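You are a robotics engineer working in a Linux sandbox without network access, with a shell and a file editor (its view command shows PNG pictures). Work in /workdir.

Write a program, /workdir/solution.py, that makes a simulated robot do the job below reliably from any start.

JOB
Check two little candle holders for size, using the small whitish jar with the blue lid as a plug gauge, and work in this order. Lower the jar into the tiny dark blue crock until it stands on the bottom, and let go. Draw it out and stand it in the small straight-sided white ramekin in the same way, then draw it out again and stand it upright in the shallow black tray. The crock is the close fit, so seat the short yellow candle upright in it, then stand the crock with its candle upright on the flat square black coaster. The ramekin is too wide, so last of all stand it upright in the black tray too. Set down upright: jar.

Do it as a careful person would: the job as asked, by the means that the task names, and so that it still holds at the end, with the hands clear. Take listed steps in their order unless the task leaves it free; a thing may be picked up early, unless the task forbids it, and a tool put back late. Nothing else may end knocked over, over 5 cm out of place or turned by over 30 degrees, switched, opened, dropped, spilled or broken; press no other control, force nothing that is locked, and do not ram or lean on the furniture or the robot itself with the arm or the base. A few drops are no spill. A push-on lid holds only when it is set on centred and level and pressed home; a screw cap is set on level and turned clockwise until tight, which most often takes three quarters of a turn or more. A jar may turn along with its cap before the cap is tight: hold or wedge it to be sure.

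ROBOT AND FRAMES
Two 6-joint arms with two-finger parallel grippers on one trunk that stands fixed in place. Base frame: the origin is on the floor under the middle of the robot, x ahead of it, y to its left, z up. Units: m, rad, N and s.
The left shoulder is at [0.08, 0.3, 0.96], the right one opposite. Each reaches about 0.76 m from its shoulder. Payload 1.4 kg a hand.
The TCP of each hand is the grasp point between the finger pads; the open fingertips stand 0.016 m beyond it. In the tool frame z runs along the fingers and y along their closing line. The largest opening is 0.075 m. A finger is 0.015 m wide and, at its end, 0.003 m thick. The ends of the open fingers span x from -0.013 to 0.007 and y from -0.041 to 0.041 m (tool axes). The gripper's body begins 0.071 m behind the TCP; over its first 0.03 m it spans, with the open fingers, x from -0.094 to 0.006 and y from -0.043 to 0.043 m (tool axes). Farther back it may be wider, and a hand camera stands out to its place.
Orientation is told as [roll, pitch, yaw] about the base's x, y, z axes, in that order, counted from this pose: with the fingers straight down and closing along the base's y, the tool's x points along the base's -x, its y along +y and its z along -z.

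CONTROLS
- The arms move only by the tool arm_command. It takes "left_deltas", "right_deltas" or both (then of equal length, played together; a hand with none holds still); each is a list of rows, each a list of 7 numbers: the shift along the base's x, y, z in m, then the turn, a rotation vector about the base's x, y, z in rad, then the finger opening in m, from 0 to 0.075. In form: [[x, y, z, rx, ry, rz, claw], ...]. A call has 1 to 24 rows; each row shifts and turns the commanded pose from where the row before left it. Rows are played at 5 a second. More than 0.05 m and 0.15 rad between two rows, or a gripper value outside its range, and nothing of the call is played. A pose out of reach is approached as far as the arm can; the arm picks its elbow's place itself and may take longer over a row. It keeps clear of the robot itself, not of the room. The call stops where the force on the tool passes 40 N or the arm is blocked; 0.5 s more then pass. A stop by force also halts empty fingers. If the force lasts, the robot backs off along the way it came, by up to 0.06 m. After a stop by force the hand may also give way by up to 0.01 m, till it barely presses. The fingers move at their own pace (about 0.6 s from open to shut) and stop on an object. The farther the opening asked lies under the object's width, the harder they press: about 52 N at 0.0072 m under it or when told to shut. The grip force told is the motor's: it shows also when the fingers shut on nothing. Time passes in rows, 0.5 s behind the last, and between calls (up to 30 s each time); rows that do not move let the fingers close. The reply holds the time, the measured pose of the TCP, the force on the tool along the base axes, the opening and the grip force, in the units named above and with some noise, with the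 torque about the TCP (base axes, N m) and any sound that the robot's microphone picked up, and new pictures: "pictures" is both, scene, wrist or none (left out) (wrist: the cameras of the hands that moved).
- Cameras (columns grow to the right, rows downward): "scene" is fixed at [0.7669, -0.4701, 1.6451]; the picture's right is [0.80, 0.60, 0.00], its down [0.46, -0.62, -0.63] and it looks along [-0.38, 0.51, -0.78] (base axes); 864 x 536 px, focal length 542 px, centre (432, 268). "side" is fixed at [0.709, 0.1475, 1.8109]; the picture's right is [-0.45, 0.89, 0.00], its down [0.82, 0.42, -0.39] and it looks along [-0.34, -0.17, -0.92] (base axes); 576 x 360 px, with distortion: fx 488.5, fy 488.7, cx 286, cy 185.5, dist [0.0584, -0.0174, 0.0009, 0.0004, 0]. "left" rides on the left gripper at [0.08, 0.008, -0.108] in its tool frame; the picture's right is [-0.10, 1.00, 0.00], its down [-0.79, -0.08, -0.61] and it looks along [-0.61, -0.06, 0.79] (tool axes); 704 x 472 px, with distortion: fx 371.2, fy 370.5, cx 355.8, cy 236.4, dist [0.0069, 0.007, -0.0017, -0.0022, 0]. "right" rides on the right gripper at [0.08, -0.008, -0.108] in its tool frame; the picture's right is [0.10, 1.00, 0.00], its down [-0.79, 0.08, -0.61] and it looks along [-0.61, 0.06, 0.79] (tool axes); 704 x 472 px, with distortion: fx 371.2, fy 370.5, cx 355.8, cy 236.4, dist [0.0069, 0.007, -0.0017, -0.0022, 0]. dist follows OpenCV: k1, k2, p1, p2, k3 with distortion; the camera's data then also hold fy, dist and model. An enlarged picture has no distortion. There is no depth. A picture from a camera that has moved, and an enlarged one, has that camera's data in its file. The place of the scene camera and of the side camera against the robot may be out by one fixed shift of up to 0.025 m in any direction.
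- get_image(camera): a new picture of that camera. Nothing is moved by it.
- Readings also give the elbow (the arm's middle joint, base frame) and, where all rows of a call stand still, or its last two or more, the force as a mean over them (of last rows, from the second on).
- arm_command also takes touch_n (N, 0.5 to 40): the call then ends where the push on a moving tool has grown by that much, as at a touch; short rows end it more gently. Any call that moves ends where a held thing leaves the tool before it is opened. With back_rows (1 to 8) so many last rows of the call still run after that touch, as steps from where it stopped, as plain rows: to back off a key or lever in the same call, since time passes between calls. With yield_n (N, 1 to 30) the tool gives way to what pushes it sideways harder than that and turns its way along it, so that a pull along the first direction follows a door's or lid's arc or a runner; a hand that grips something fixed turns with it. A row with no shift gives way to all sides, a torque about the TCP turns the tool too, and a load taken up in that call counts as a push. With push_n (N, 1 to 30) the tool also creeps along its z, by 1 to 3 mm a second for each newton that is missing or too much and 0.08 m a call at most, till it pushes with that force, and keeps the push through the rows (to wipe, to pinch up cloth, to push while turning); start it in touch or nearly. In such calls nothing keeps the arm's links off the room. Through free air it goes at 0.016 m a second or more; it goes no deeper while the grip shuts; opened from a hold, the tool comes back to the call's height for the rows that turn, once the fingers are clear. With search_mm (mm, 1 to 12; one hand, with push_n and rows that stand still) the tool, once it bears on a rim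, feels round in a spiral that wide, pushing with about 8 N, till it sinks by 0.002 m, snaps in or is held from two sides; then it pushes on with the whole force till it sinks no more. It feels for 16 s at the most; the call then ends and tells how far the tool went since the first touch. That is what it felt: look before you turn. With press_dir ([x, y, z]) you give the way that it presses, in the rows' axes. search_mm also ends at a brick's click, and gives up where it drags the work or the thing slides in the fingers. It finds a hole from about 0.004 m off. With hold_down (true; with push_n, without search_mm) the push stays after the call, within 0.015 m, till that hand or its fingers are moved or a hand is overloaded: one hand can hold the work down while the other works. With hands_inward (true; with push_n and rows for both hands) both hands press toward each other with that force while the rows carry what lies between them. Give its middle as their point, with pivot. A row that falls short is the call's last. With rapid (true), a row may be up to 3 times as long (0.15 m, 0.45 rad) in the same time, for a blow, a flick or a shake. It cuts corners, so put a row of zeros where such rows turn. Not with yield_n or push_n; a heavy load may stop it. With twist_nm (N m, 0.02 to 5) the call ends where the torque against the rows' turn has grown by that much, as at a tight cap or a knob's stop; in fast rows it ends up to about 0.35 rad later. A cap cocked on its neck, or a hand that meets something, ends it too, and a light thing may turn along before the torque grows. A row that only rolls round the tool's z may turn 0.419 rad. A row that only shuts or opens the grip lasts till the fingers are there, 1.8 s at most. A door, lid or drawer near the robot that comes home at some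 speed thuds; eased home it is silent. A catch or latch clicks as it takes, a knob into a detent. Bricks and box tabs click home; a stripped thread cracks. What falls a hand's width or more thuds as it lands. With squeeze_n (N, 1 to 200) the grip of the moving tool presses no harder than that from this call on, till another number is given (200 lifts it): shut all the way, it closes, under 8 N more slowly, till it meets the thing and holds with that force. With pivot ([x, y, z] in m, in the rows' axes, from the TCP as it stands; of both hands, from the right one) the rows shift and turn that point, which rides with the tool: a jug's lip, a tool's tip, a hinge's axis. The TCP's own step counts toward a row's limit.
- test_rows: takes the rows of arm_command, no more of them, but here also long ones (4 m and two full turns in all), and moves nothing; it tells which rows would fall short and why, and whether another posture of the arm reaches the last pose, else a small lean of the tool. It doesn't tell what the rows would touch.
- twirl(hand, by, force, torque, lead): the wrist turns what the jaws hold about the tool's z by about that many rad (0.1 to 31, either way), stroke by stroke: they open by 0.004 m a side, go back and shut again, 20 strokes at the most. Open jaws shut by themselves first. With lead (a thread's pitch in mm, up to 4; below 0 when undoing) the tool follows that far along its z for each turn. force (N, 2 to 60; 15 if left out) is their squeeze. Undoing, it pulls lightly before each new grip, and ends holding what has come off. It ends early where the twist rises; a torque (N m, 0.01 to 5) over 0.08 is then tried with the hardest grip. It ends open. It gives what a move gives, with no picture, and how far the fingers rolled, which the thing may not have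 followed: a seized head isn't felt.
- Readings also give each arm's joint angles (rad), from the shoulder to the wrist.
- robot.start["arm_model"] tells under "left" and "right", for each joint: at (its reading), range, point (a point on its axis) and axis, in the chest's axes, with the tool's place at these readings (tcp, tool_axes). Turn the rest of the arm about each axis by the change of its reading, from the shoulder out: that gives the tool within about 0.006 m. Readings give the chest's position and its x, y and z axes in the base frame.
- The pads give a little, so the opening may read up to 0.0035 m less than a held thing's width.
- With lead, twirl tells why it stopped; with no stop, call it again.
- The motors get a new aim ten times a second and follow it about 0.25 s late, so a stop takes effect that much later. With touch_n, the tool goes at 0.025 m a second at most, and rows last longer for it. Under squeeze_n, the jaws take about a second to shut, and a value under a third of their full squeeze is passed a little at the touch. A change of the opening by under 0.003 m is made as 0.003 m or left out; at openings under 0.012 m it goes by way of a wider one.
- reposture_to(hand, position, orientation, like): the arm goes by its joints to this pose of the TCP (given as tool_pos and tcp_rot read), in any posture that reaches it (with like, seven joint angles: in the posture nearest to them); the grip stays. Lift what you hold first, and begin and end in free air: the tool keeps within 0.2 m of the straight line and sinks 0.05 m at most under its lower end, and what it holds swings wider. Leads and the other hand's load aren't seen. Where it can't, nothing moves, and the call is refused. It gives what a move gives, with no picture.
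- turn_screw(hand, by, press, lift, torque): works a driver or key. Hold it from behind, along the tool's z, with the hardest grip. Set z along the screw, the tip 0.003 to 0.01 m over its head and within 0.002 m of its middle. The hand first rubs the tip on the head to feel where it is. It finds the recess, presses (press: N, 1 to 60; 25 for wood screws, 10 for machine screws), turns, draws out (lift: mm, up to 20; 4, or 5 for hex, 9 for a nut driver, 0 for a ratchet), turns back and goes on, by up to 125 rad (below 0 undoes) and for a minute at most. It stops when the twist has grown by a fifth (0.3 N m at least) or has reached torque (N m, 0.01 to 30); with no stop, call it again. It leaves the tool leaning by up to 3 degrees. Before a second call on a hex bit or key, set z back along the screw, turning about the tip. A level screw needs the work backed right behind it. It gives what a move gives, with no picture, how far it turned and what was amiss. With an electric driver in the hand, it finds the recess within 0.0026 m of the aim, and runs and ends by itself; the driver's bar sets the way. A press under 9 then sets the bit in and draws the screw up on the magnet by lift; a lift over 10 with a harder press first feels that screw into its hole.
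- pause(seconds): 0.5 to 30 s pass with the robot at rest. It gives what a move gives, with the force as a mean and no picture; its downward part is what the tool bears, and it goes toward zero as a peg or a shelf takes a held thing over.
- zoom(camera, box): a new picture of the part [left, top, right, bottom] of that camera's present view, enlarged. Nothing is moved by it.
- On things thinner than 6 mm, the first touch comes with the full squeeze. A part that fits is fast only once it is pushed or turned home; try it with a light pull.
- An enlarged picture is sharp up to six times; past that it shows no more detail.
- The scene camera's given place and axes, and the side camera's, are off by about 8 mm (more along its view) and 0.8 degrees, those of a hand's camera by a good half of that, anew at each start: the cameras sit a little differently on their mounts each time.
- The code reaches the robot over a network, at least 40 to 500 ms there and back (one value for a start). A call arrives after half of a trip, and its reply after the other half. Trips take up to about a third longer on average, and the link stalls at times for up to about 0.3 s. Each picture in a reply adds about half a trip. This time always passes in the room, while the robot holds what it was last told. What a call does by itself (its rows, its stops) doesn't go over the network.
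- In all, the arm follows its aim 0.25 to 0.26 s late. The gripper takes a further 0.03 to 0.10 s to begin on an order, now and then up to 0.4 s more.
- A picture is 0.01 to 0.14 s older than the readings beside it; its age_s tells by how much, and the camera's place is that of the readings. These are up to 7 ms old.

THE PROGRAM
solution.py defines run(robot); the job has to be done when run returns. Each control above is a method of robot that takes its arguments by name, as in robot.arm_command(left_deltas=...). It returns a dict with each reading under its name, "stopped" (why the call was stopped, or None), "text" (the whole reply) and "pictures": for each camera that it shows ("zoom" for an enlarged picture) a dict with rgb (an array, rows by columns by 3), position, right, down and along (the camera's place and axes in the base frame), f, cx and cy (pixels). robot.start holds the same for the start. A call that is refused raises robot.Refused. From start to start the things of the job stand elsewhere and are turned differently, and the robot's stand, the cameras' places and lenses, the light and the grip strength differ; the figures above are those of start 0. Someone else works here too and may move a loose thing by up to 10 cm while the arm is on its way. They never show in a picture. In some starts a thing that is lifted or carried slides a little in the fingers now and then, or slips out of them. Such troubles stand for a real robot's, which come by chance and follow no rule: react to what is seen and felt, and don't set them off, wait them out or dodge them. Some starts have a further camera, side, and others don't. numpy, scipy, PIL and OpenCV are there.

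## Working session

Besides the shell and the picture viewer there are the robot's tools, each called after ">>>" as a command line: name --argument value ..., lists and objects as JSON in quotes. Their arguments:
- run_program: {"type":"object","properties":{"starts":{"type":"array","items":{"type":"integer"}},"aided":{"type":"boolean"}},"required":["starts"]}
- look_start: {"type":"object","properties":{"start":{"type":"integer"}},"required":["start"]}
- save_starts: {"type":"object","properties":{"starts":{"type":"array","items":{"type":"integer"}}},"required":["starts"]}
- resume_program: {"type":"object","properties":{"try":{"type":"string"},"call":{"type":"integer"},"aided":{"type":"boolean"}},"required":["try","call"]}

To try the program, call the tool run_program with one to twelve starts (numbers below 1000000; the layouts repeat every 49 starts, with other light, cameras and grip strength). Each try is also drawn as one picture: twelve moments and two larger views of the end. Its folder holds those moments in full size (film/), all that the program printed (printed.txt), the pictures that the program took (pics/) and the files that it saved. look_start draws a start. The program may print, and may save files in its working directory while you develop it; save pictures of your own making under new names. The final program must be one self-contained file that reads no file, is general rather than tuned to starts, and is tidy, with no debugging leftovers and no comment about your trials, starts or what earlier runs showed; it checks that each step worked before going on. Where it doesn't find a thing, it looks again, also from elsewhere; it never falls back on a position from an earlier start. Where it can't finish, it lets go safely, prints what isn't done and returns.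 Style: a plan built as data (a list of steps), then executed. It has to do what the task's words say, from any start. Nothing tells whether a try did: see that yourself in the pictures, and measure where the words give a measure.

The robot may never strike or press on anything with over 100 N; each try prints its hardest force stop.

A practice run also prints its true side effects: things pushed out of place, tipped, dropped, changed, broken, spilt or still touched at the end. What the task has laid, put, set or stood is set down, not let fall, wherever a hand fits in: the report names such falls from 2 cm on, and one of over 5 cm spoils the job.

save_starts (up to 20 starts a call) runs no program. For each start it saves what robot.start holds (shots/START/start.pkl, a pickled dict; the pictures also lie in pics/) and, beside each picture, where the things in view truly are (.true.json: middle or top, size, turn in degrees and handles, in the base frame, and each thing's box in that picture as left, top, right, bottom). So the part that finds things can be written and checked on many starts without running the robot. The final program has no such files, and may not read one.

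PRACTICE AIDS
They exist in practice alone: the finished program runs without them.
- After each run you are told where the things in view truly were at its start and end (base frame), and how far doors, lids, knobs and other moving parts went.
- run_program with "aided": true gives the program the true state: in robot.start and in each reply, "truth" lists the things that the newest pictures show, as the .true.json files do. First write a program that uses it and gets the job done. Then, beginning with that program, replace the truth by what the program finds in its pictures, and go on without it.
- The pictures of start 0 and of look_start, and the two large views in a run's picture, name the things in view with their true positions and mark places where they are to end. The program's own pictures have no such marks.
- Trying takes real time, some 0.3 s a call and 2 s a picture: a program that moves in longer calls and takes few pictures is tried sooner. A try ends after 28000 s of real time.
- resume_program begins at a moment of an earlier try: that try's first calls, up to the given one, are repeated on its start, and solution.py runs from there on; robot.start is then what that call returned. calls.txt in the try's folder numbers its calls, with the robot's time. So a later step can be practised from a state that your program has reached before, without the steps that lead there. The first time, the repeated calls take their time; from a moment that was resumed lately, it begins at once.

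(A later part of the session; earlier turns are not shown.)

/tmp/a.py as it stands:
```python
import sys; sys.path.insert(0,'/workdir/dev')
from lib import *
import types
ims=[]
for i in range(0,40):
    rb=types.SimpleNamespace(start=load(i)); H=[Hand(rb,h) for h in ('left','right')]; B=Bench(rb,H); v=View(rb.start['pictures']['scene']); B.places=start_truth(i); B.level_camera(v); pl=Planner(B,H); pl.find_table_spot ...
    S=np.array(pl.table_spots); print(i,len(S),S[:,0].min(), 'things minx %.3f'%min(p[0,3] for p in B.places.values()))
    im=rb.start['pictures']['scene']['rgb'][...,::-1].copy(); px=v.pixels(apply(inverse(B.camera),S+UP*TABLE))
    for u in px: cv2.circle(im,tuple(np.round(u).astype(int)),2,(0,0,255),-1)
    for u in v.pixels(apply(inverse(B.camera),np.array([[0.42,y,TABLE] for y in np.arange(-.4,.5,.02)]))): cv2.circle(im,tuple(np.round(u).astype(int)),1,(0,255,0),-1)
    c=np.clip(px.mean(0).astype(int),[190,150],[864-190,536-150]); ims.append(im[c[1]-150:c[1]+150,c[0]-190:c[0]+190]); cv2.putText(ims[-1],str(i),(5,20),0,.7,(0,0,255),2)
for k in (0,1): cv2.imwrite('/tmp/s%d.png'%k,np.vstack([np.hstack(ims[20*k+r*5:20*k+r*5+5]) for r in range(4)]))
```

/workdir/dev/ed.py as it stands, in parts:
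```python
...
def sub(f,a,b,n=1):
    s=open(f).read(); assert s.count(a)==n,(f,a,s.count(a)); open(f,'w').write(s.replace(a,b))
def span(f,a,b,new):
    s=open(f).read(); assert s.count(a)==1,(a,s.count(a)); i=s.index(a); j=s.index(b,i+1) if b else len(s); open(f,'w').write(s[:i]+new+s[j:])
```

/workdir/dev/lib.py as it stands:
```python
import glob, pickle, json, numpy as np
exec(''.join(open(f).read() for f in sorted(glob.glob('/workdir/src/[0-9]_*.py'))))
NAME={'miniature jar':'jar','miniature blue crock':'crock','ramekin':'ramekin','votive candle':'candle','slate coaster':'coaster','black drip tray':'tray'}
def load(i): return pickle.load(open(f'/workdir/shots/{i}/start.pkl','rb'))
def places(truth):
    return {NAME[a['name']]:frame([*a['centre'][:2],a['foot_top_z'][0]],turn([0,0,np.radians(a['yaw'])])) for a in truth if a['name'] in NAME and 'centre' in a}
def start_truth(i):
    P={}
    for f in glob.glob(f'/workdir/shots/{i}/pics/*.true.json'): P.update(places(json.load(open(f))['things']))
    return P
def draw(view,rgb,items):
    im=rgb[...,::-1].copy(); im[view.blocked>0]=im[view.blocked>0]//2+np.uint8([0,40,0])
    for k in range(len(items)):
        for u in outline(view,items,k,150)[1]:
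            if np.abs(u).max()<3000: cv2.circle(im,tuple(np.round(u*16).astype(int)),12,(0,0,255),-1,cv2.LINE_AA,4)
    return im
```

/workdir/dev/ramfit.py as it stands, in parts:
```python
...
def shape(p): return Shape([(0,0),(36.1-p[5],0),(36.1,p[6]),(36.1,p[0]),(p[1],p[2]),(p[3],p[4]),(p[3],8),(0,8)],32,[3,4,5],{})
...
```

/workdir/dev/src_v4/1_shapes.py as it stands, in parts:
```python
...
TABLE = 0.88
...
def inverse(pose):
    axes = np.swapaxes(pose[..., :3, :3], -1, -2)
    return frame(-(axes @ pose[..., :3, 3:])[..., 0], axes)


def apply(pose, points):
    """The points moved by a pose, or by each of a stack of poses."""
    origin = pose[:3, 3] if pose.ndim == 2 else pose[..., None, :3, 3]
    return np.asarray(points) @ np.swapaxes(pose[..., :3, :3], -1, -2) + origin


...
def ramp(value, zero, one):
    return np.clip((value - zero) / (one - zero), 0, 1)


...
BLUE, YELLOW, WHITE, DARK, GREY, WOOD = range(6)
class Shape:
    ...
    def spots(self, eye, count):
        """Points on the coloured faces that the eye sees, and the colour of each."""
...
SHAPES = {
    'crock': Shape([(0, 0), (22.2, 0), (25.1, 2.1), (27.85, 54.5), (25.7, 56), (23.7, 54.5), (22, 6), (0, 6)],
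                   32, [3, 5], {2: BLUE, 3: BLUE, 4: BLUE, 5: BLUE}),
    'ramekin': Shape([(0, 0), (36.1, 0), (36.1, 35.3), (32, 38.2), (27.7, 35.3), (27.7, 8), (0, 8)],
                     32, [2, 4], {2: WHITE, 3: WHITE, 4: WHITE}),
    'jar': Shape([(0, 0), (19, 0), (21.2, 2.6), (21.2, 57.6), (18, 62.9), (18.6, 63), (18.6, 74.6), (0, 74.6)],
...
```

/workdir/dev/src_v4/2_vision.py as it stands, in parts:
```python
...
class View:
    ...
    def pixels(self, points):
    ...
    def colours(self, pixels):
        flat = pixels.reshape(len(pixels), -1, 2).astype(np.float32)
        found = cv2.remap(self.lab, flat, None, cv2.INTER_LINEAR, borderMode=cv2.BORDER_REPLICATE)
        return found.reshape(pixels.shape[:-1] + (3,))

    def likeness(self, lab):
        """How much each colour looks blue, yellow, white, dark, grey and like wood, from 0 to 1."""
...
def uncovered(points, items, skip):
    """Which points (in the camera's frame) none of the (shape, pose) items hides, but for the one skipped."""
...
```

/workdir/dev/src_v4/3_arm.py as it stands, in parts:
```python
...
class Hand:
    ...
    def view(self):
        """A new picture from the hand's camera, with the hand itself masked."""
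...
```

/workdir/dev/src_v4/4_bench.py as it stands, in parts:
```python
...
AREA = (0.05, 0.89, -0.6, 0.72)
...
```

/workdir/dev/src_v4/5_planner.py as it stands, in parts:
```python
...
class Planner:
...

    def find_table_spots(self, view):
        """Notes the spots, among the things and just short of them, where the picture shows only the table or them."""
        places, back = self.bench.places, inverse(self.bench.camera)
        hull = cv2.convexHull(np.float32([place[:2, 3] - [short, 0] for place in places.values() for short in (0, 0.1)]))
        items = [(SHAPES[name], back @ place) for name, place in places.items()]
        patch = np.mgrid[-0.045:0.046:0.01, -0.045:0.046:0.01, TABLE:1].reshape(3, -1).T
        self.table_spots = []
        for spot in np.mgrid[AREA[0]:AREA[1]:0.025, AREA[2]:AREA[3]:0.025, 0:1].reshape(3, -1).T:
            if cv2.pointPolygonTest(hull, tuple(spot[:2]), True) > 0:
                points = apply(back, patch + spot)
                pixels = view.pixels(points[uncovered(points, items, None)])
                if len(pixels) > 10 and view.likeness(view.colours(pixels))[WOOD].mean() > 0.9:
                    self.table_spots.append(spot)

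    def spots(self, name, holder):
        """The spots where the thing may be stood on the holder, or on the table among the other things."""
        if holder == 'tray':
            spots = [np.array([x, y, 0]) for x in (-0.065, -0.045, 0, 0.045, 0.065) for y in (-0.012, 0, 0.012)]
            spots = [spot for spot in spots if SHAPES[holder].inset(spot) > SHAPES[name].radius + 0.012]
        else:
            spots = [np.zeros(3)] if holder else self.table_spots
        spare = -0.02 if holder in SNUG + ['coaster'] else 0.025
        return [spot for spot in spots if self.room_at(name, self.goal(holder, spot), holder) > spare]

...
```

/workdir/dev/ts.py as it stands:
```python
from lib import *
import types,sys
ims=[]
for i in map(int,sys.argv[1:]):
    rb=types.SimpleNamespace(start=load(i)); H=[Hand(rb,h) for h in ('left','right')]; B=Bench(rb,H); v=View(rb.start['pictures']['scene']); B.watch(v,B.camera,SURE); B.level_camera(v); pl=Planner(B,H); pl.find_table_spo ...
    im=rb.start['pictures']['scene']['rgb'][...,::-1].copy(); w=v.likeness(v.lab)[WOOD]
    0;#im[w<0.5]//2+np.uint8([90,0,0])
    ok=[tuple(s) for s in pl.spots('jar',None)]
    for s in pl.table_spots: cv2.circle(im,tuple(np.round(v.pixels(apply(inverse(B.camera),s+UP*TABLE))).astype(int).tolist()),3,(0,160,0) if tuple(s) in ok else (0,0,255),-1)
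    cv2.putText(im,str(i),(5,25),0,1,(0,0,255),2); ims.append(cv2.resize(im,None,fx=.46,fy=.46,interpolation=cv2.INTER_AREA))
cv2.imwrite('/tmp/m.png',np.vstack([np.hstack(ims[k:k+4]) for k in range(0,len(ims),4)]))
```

View /tmp/s0.png

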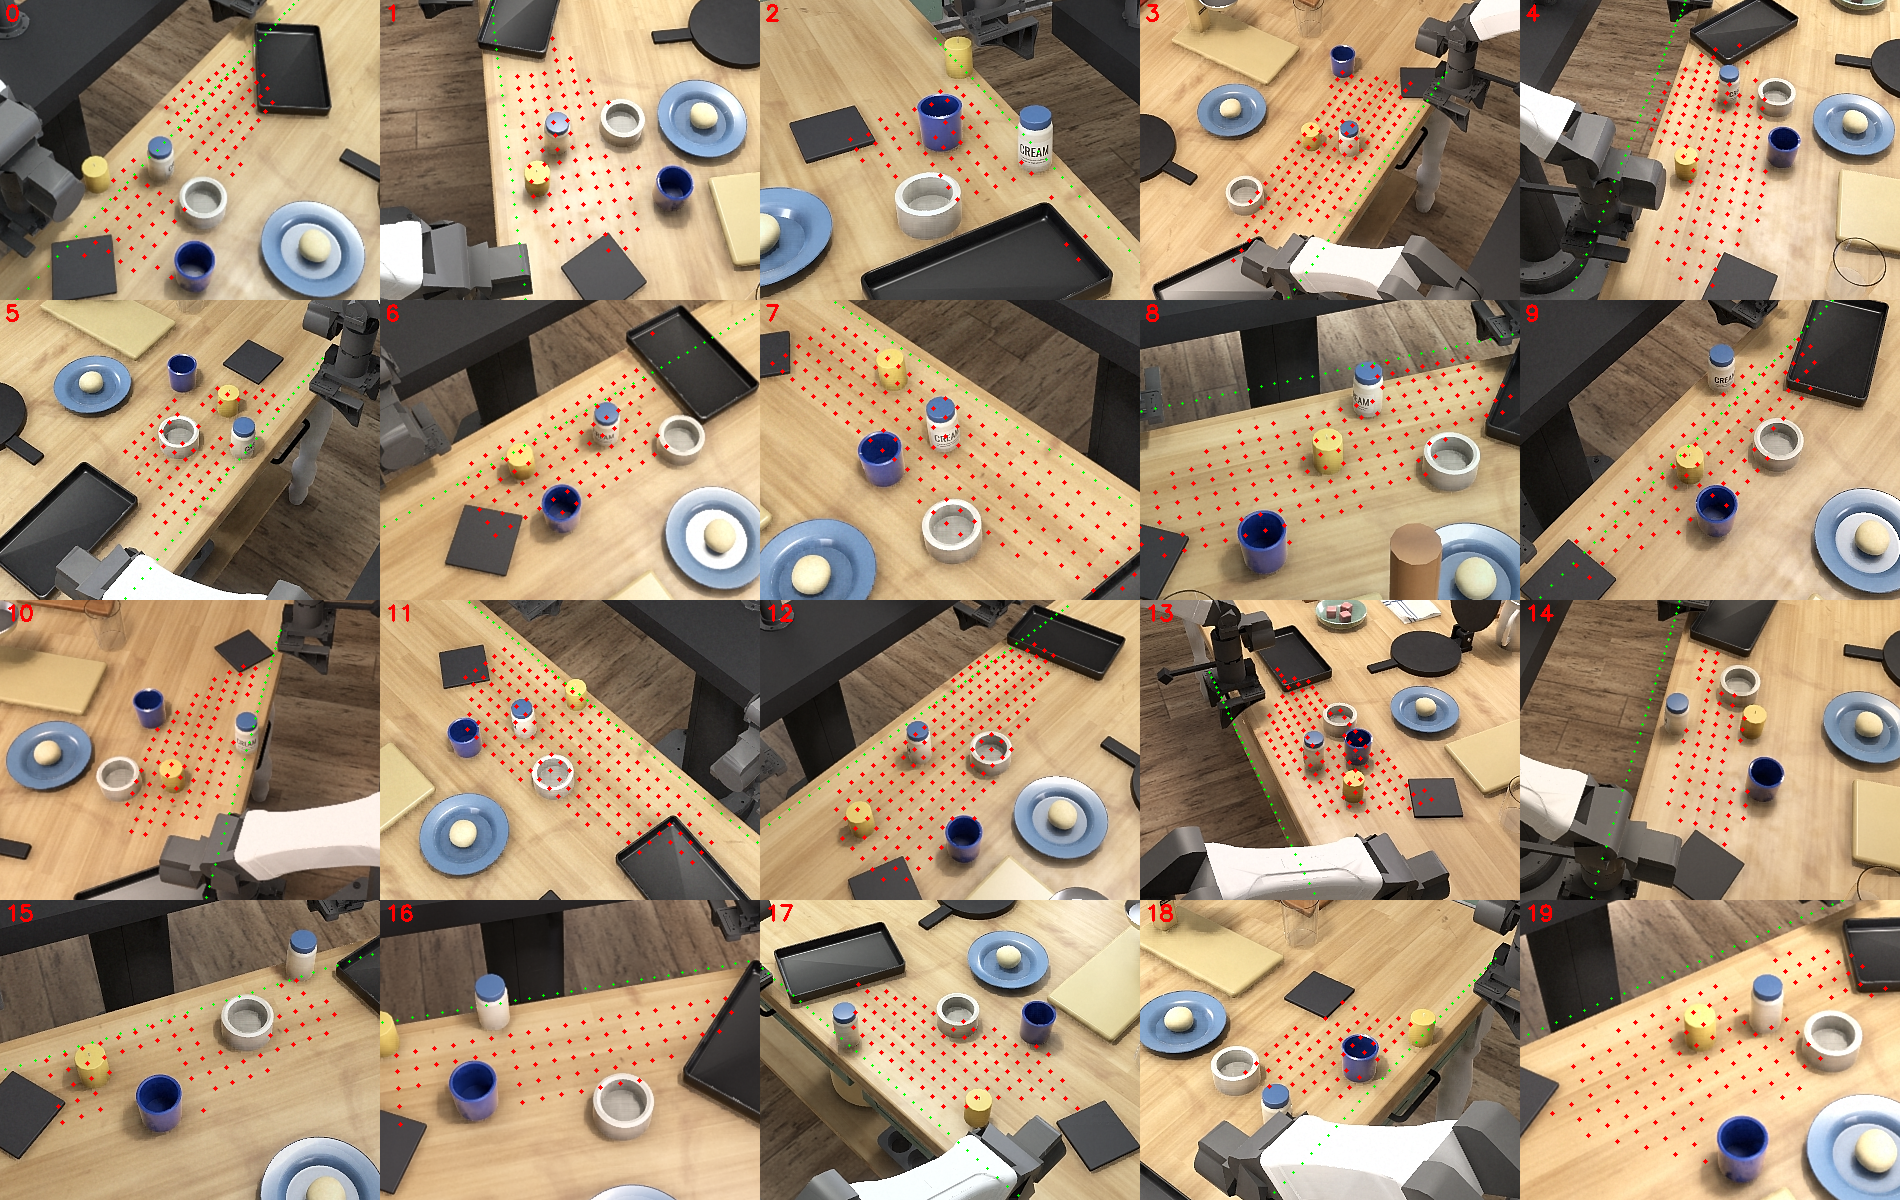

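View /tmp/s1.png

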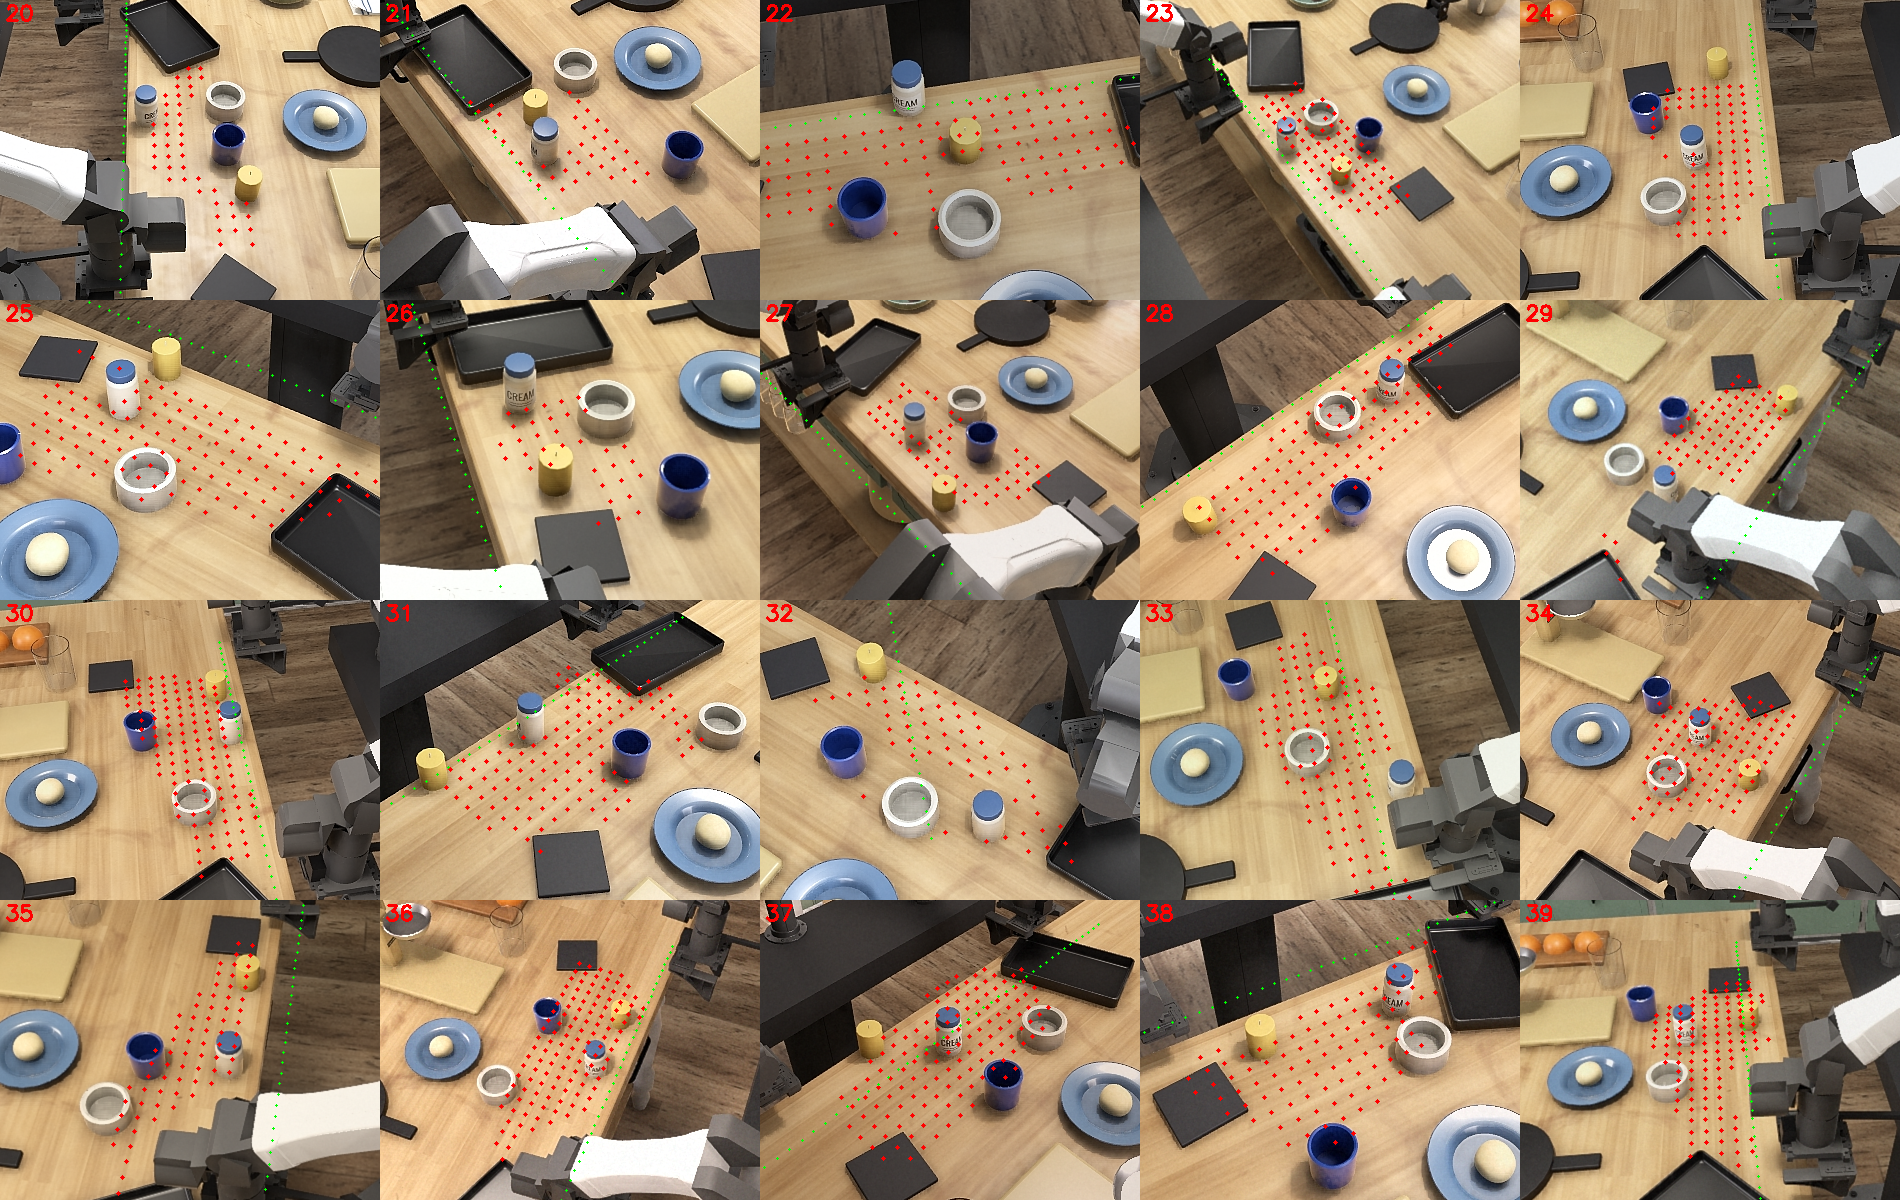

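```bash
cd /workdir/dev && cp -r ../src src_v5 && cat ed.py && cat > /tmp/e.py <<'E'
import sys; sys.path.insert(0,'/workdir/dev')
from ed import *
span(P,'    def find_table_spots(self, view):','    def spots(self, name, holder):','''    def find_table_spots(self, view):
        """Notes the spots, among the things and just short of them, where the picture shows only the table or them."""
        places, back = self.bench.places, inverse(self.bench.camera)
        items = [(SHAPES[name], back @ place) for name, place in places.items()]
        grid = np.mgrid[AREA[0]:AREA[1]:0.025, AREA[2]:AREA[3]:0.025, TABLE:1].reshape(3, -1).T
        patch = np.mgrid[-0.045:0.046:0.01, -0.045:0.046:0.01, 0:1].reshape(3, -1).T

        def among_things(short):
            hull = cv2.convexHull(np.float32([place[:2, 3] - [x, 0] for place in places.values() for x in (0, short)]))
            return np.array([spot for spot in grid if cv2.pointPolygonTest(hull, tuple(spot[:2]), False) > 0])

        def colours(points):
            points = apply(back, points)
            return view.colours(view.pixels(points[uncovered(points, items, None)]))

        light, self.table_spots = np.percentile(colours(among_things(0))[:, 0], 60), []
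        for spot in among_things(0.1):
            lab = colours(patch + spot)
            if len(lab) > 10 and np.mean(view.likeness(lab)[WOOD] * ramp(lab[:, 0] / light, 0.68, 0.82)) > 0.88:
                self.table_spots.append(spot)

''')
sub(V,'''        flat = pixels.reshape(len(pixels), -1, 2).astype(np.float32)
''','''        if not pixels.size:
            return np.zeros(pixels.shape[:-1] + (3,))
        flat = pixels.reshape(len(pixels), -1, 2).astype(np.float32)
''')
E
python /tmp/e.py; sed -i 's/S+UP\*TABLE/S/' /tmp/a.py; cp /tmp/a.py ts.py; OMP_NUM_THREADS=1 python /tmp/a.py | paste - - - -
```

```text
S,V,A,B,P,W=['/workdir/src/%s.py'%n for n in ('1_shapes','2_vision','3_arm','4_bench','5_planner','6_work')]
def sub(f,a,b,n=1):
    s=open(f).read(); assert s.count(a)==n,(f,a,s.count(a)); open(f,'w').write(s.replace(a,b))
def span(f,a,b,new):
    s=open(f).read(); assert s.count(a)==1,(a,s.count(a)); i=s.index(a); j=s.index(b,i+1) if b else len(s); open(f,'w').write(s[:i]+new+s[j:])
0 84 0.4 things minx 0.379	1 58 0.45 things minx 0.475	2 50 0.45 things minx 0.419	3 118 0.45 things minx 0.456
4 96 0.5 things minx 0.525	5 49 0.425 things minx 0.440	6 66 0.4 things minx 0.444	7 151 0.45 things minx 0.469
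8 128 0.5 things minx 0.509	9 79 0.4 things minx 0.384	10 81 0.45 things minx 0.417	11 151 0.45 things minx 0.437
12 128 0.45 things minx 0.492	13 83 0.5 things minx 0.530	14 59 0.5 things minx 0.481	15 41 0.425 things minx 0.427
16 68 0.47500000000000003 things minx 0.436	17 91 0.45 things minx 0.430	18 48 0.45 things minx 0.433	19 114 0.47500000000000003 things minx 0.513
20 26 0.47500000000000003 things minx 0.482	21 29 0.425 things minx 0.431	22 98 0.425 things minx 0.434	23 57 0.45 things minx 0.441
24 80 0.45 things minx 0.494	25 112 0.525 things minx 0.488	26 14 0.5 things minx 0.533	27 30 0.525 things minx 0.488
28 84 0.47500000000000003 things minx 0.484	29 75 0.5 things minx 0.504	30 112 0.45 things minx 0.436	31 106 0.45 things minx 0.434
32 45 0.275 things minx 0.178	33 114 0.375 things minx 0.396	34 96 0.5 things minx 0.505	35 61 0.5 things minx 0.497
36 113 0.45 things minx 0.458	37 87 0.375 things minx 0.354	38 65 0.5 things minx 0.526	39 114 0.4 things minx 0.410
```

```bash
cd /workdir/dev && cat > /tmp/e.py <<'E'
import sys; sys.path.insert(0,'/workdir/dev')
from ed import *
span(P,'    def find_table_spots(self, view):','    def spots(self, name, holder):','''    def find_table_spots(self, view):
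        """Notes the spots, among the things and just short of them, where the picture shows only the table or them.

        Short of the things the table may end, so there the picture has to be as light as it is between them.
        """
        places, back = self.bench.places, inverse(self.bench.camera)
        items = [(SHAPES[name], back @ place) for name, place in places.items()]
        grid = np.mgrid[AREA[0]:AREA[1]:0.025, AREA[2]:AREA[3]:0.025, TABLE:1].reshape(3, -1).T
        patch = np.mgrid[-0.045:0.046:0.01, -0.045:0.046:0.01, 0:1].reshape(3, -1).T

        def insets(short):
            hull = cv2.convexHull(np.float32([place[:2, 3] - [x, 0] for place in places.values() for x in (0, short)]))
            return np.array([cv2.pointPolygonTest(hull, tuple(spot[:2]), True) for spot in grid])

        def colours(points):
            points = apply(back, points)
            return view.colours(view.pixels(points[uncovered(points, items, None)]))

        usual, near = np.median(colours(grid[insets(0) > -0.02])[:, 0]), insets(0.1) > 0
        self.table_spots = []
        for spot, inset in zip(grid[near], insets(0)[near]):
            lab = colours(patch + spot)
            likeness, light = view.likeness(lab), lab[:, 0] / usual
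            bare = (ramp(likeness[BLUE], 0.3, 0) * ramp(light, 0.45, 0.6) if inset > 0.01
                    else likeness[WOOD] * ramp(light, 0.68, 0.82))
            if len(lab) > 10 and bare.mean() > 0.88:
                self.table_spots.append(spot)

''')
E
python /tmp/e.py; OMP_NUM_THREADS=1 python ts.py | paste - - - -
```

```text
0 105 0.4 things minx 0.379	1 83 0.45 things minx 0.475	2 70 0.45 things minx 0.419	3 125 0.45 things minx 0.456
4 112 0.5 things minx 0.525	5 76 0.425 things minx 0.440	6 81 0.4 things minx 0.444	7 152 0.45 things minx 0.469
8 137 0.5 things minx 0.509	9 89 0.4 things minx 0.384	10 96 0.45 things minx 0.417	11 151 0.45 things minx 0.437
12 139 0.45 things minx 0.492	13 106 0.5 things minx 0.530	14 65 0.5 things minx 0.481	15 52 0.425 things minx 0.427
16 74 0.47500000000000003 things minx 0.436	17 99 0.45 things minx 0.430	18 67 0.45 things minx 0.433	19 121 0.47500000000000003 things minx 0.513
20 49 0.47500000000000003 things minx 0.482	21 44 0.425 things minx 0.431	22 112 0.425 things minx 0.434	23 83 0.45 things minx 0.441
24 90 0.45 things minx 0.494	25 125 0.525 things minx 0.488	26 34 0.5 things minx 0.533	27 56 0.525 things minx 0.488
28 92 0.47500000000000003 things minx 0.484	29 85 0.5 things minx 0.504	30 116 0.45 things minx 0.436	31 109 0.45 things minx 0.434
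32 69 0.25 things minx 0.178	33 122 0.375 things minx 0.396	34 112 0.5 things minx 0.505	35 73 0.5 things minx 0.497
36 126 0.45 things minx 0.458	37 106 0.375 things minx 0.354	38 74 0.5 things minx 0.526	39 118 0.4 things minx 0.410
```

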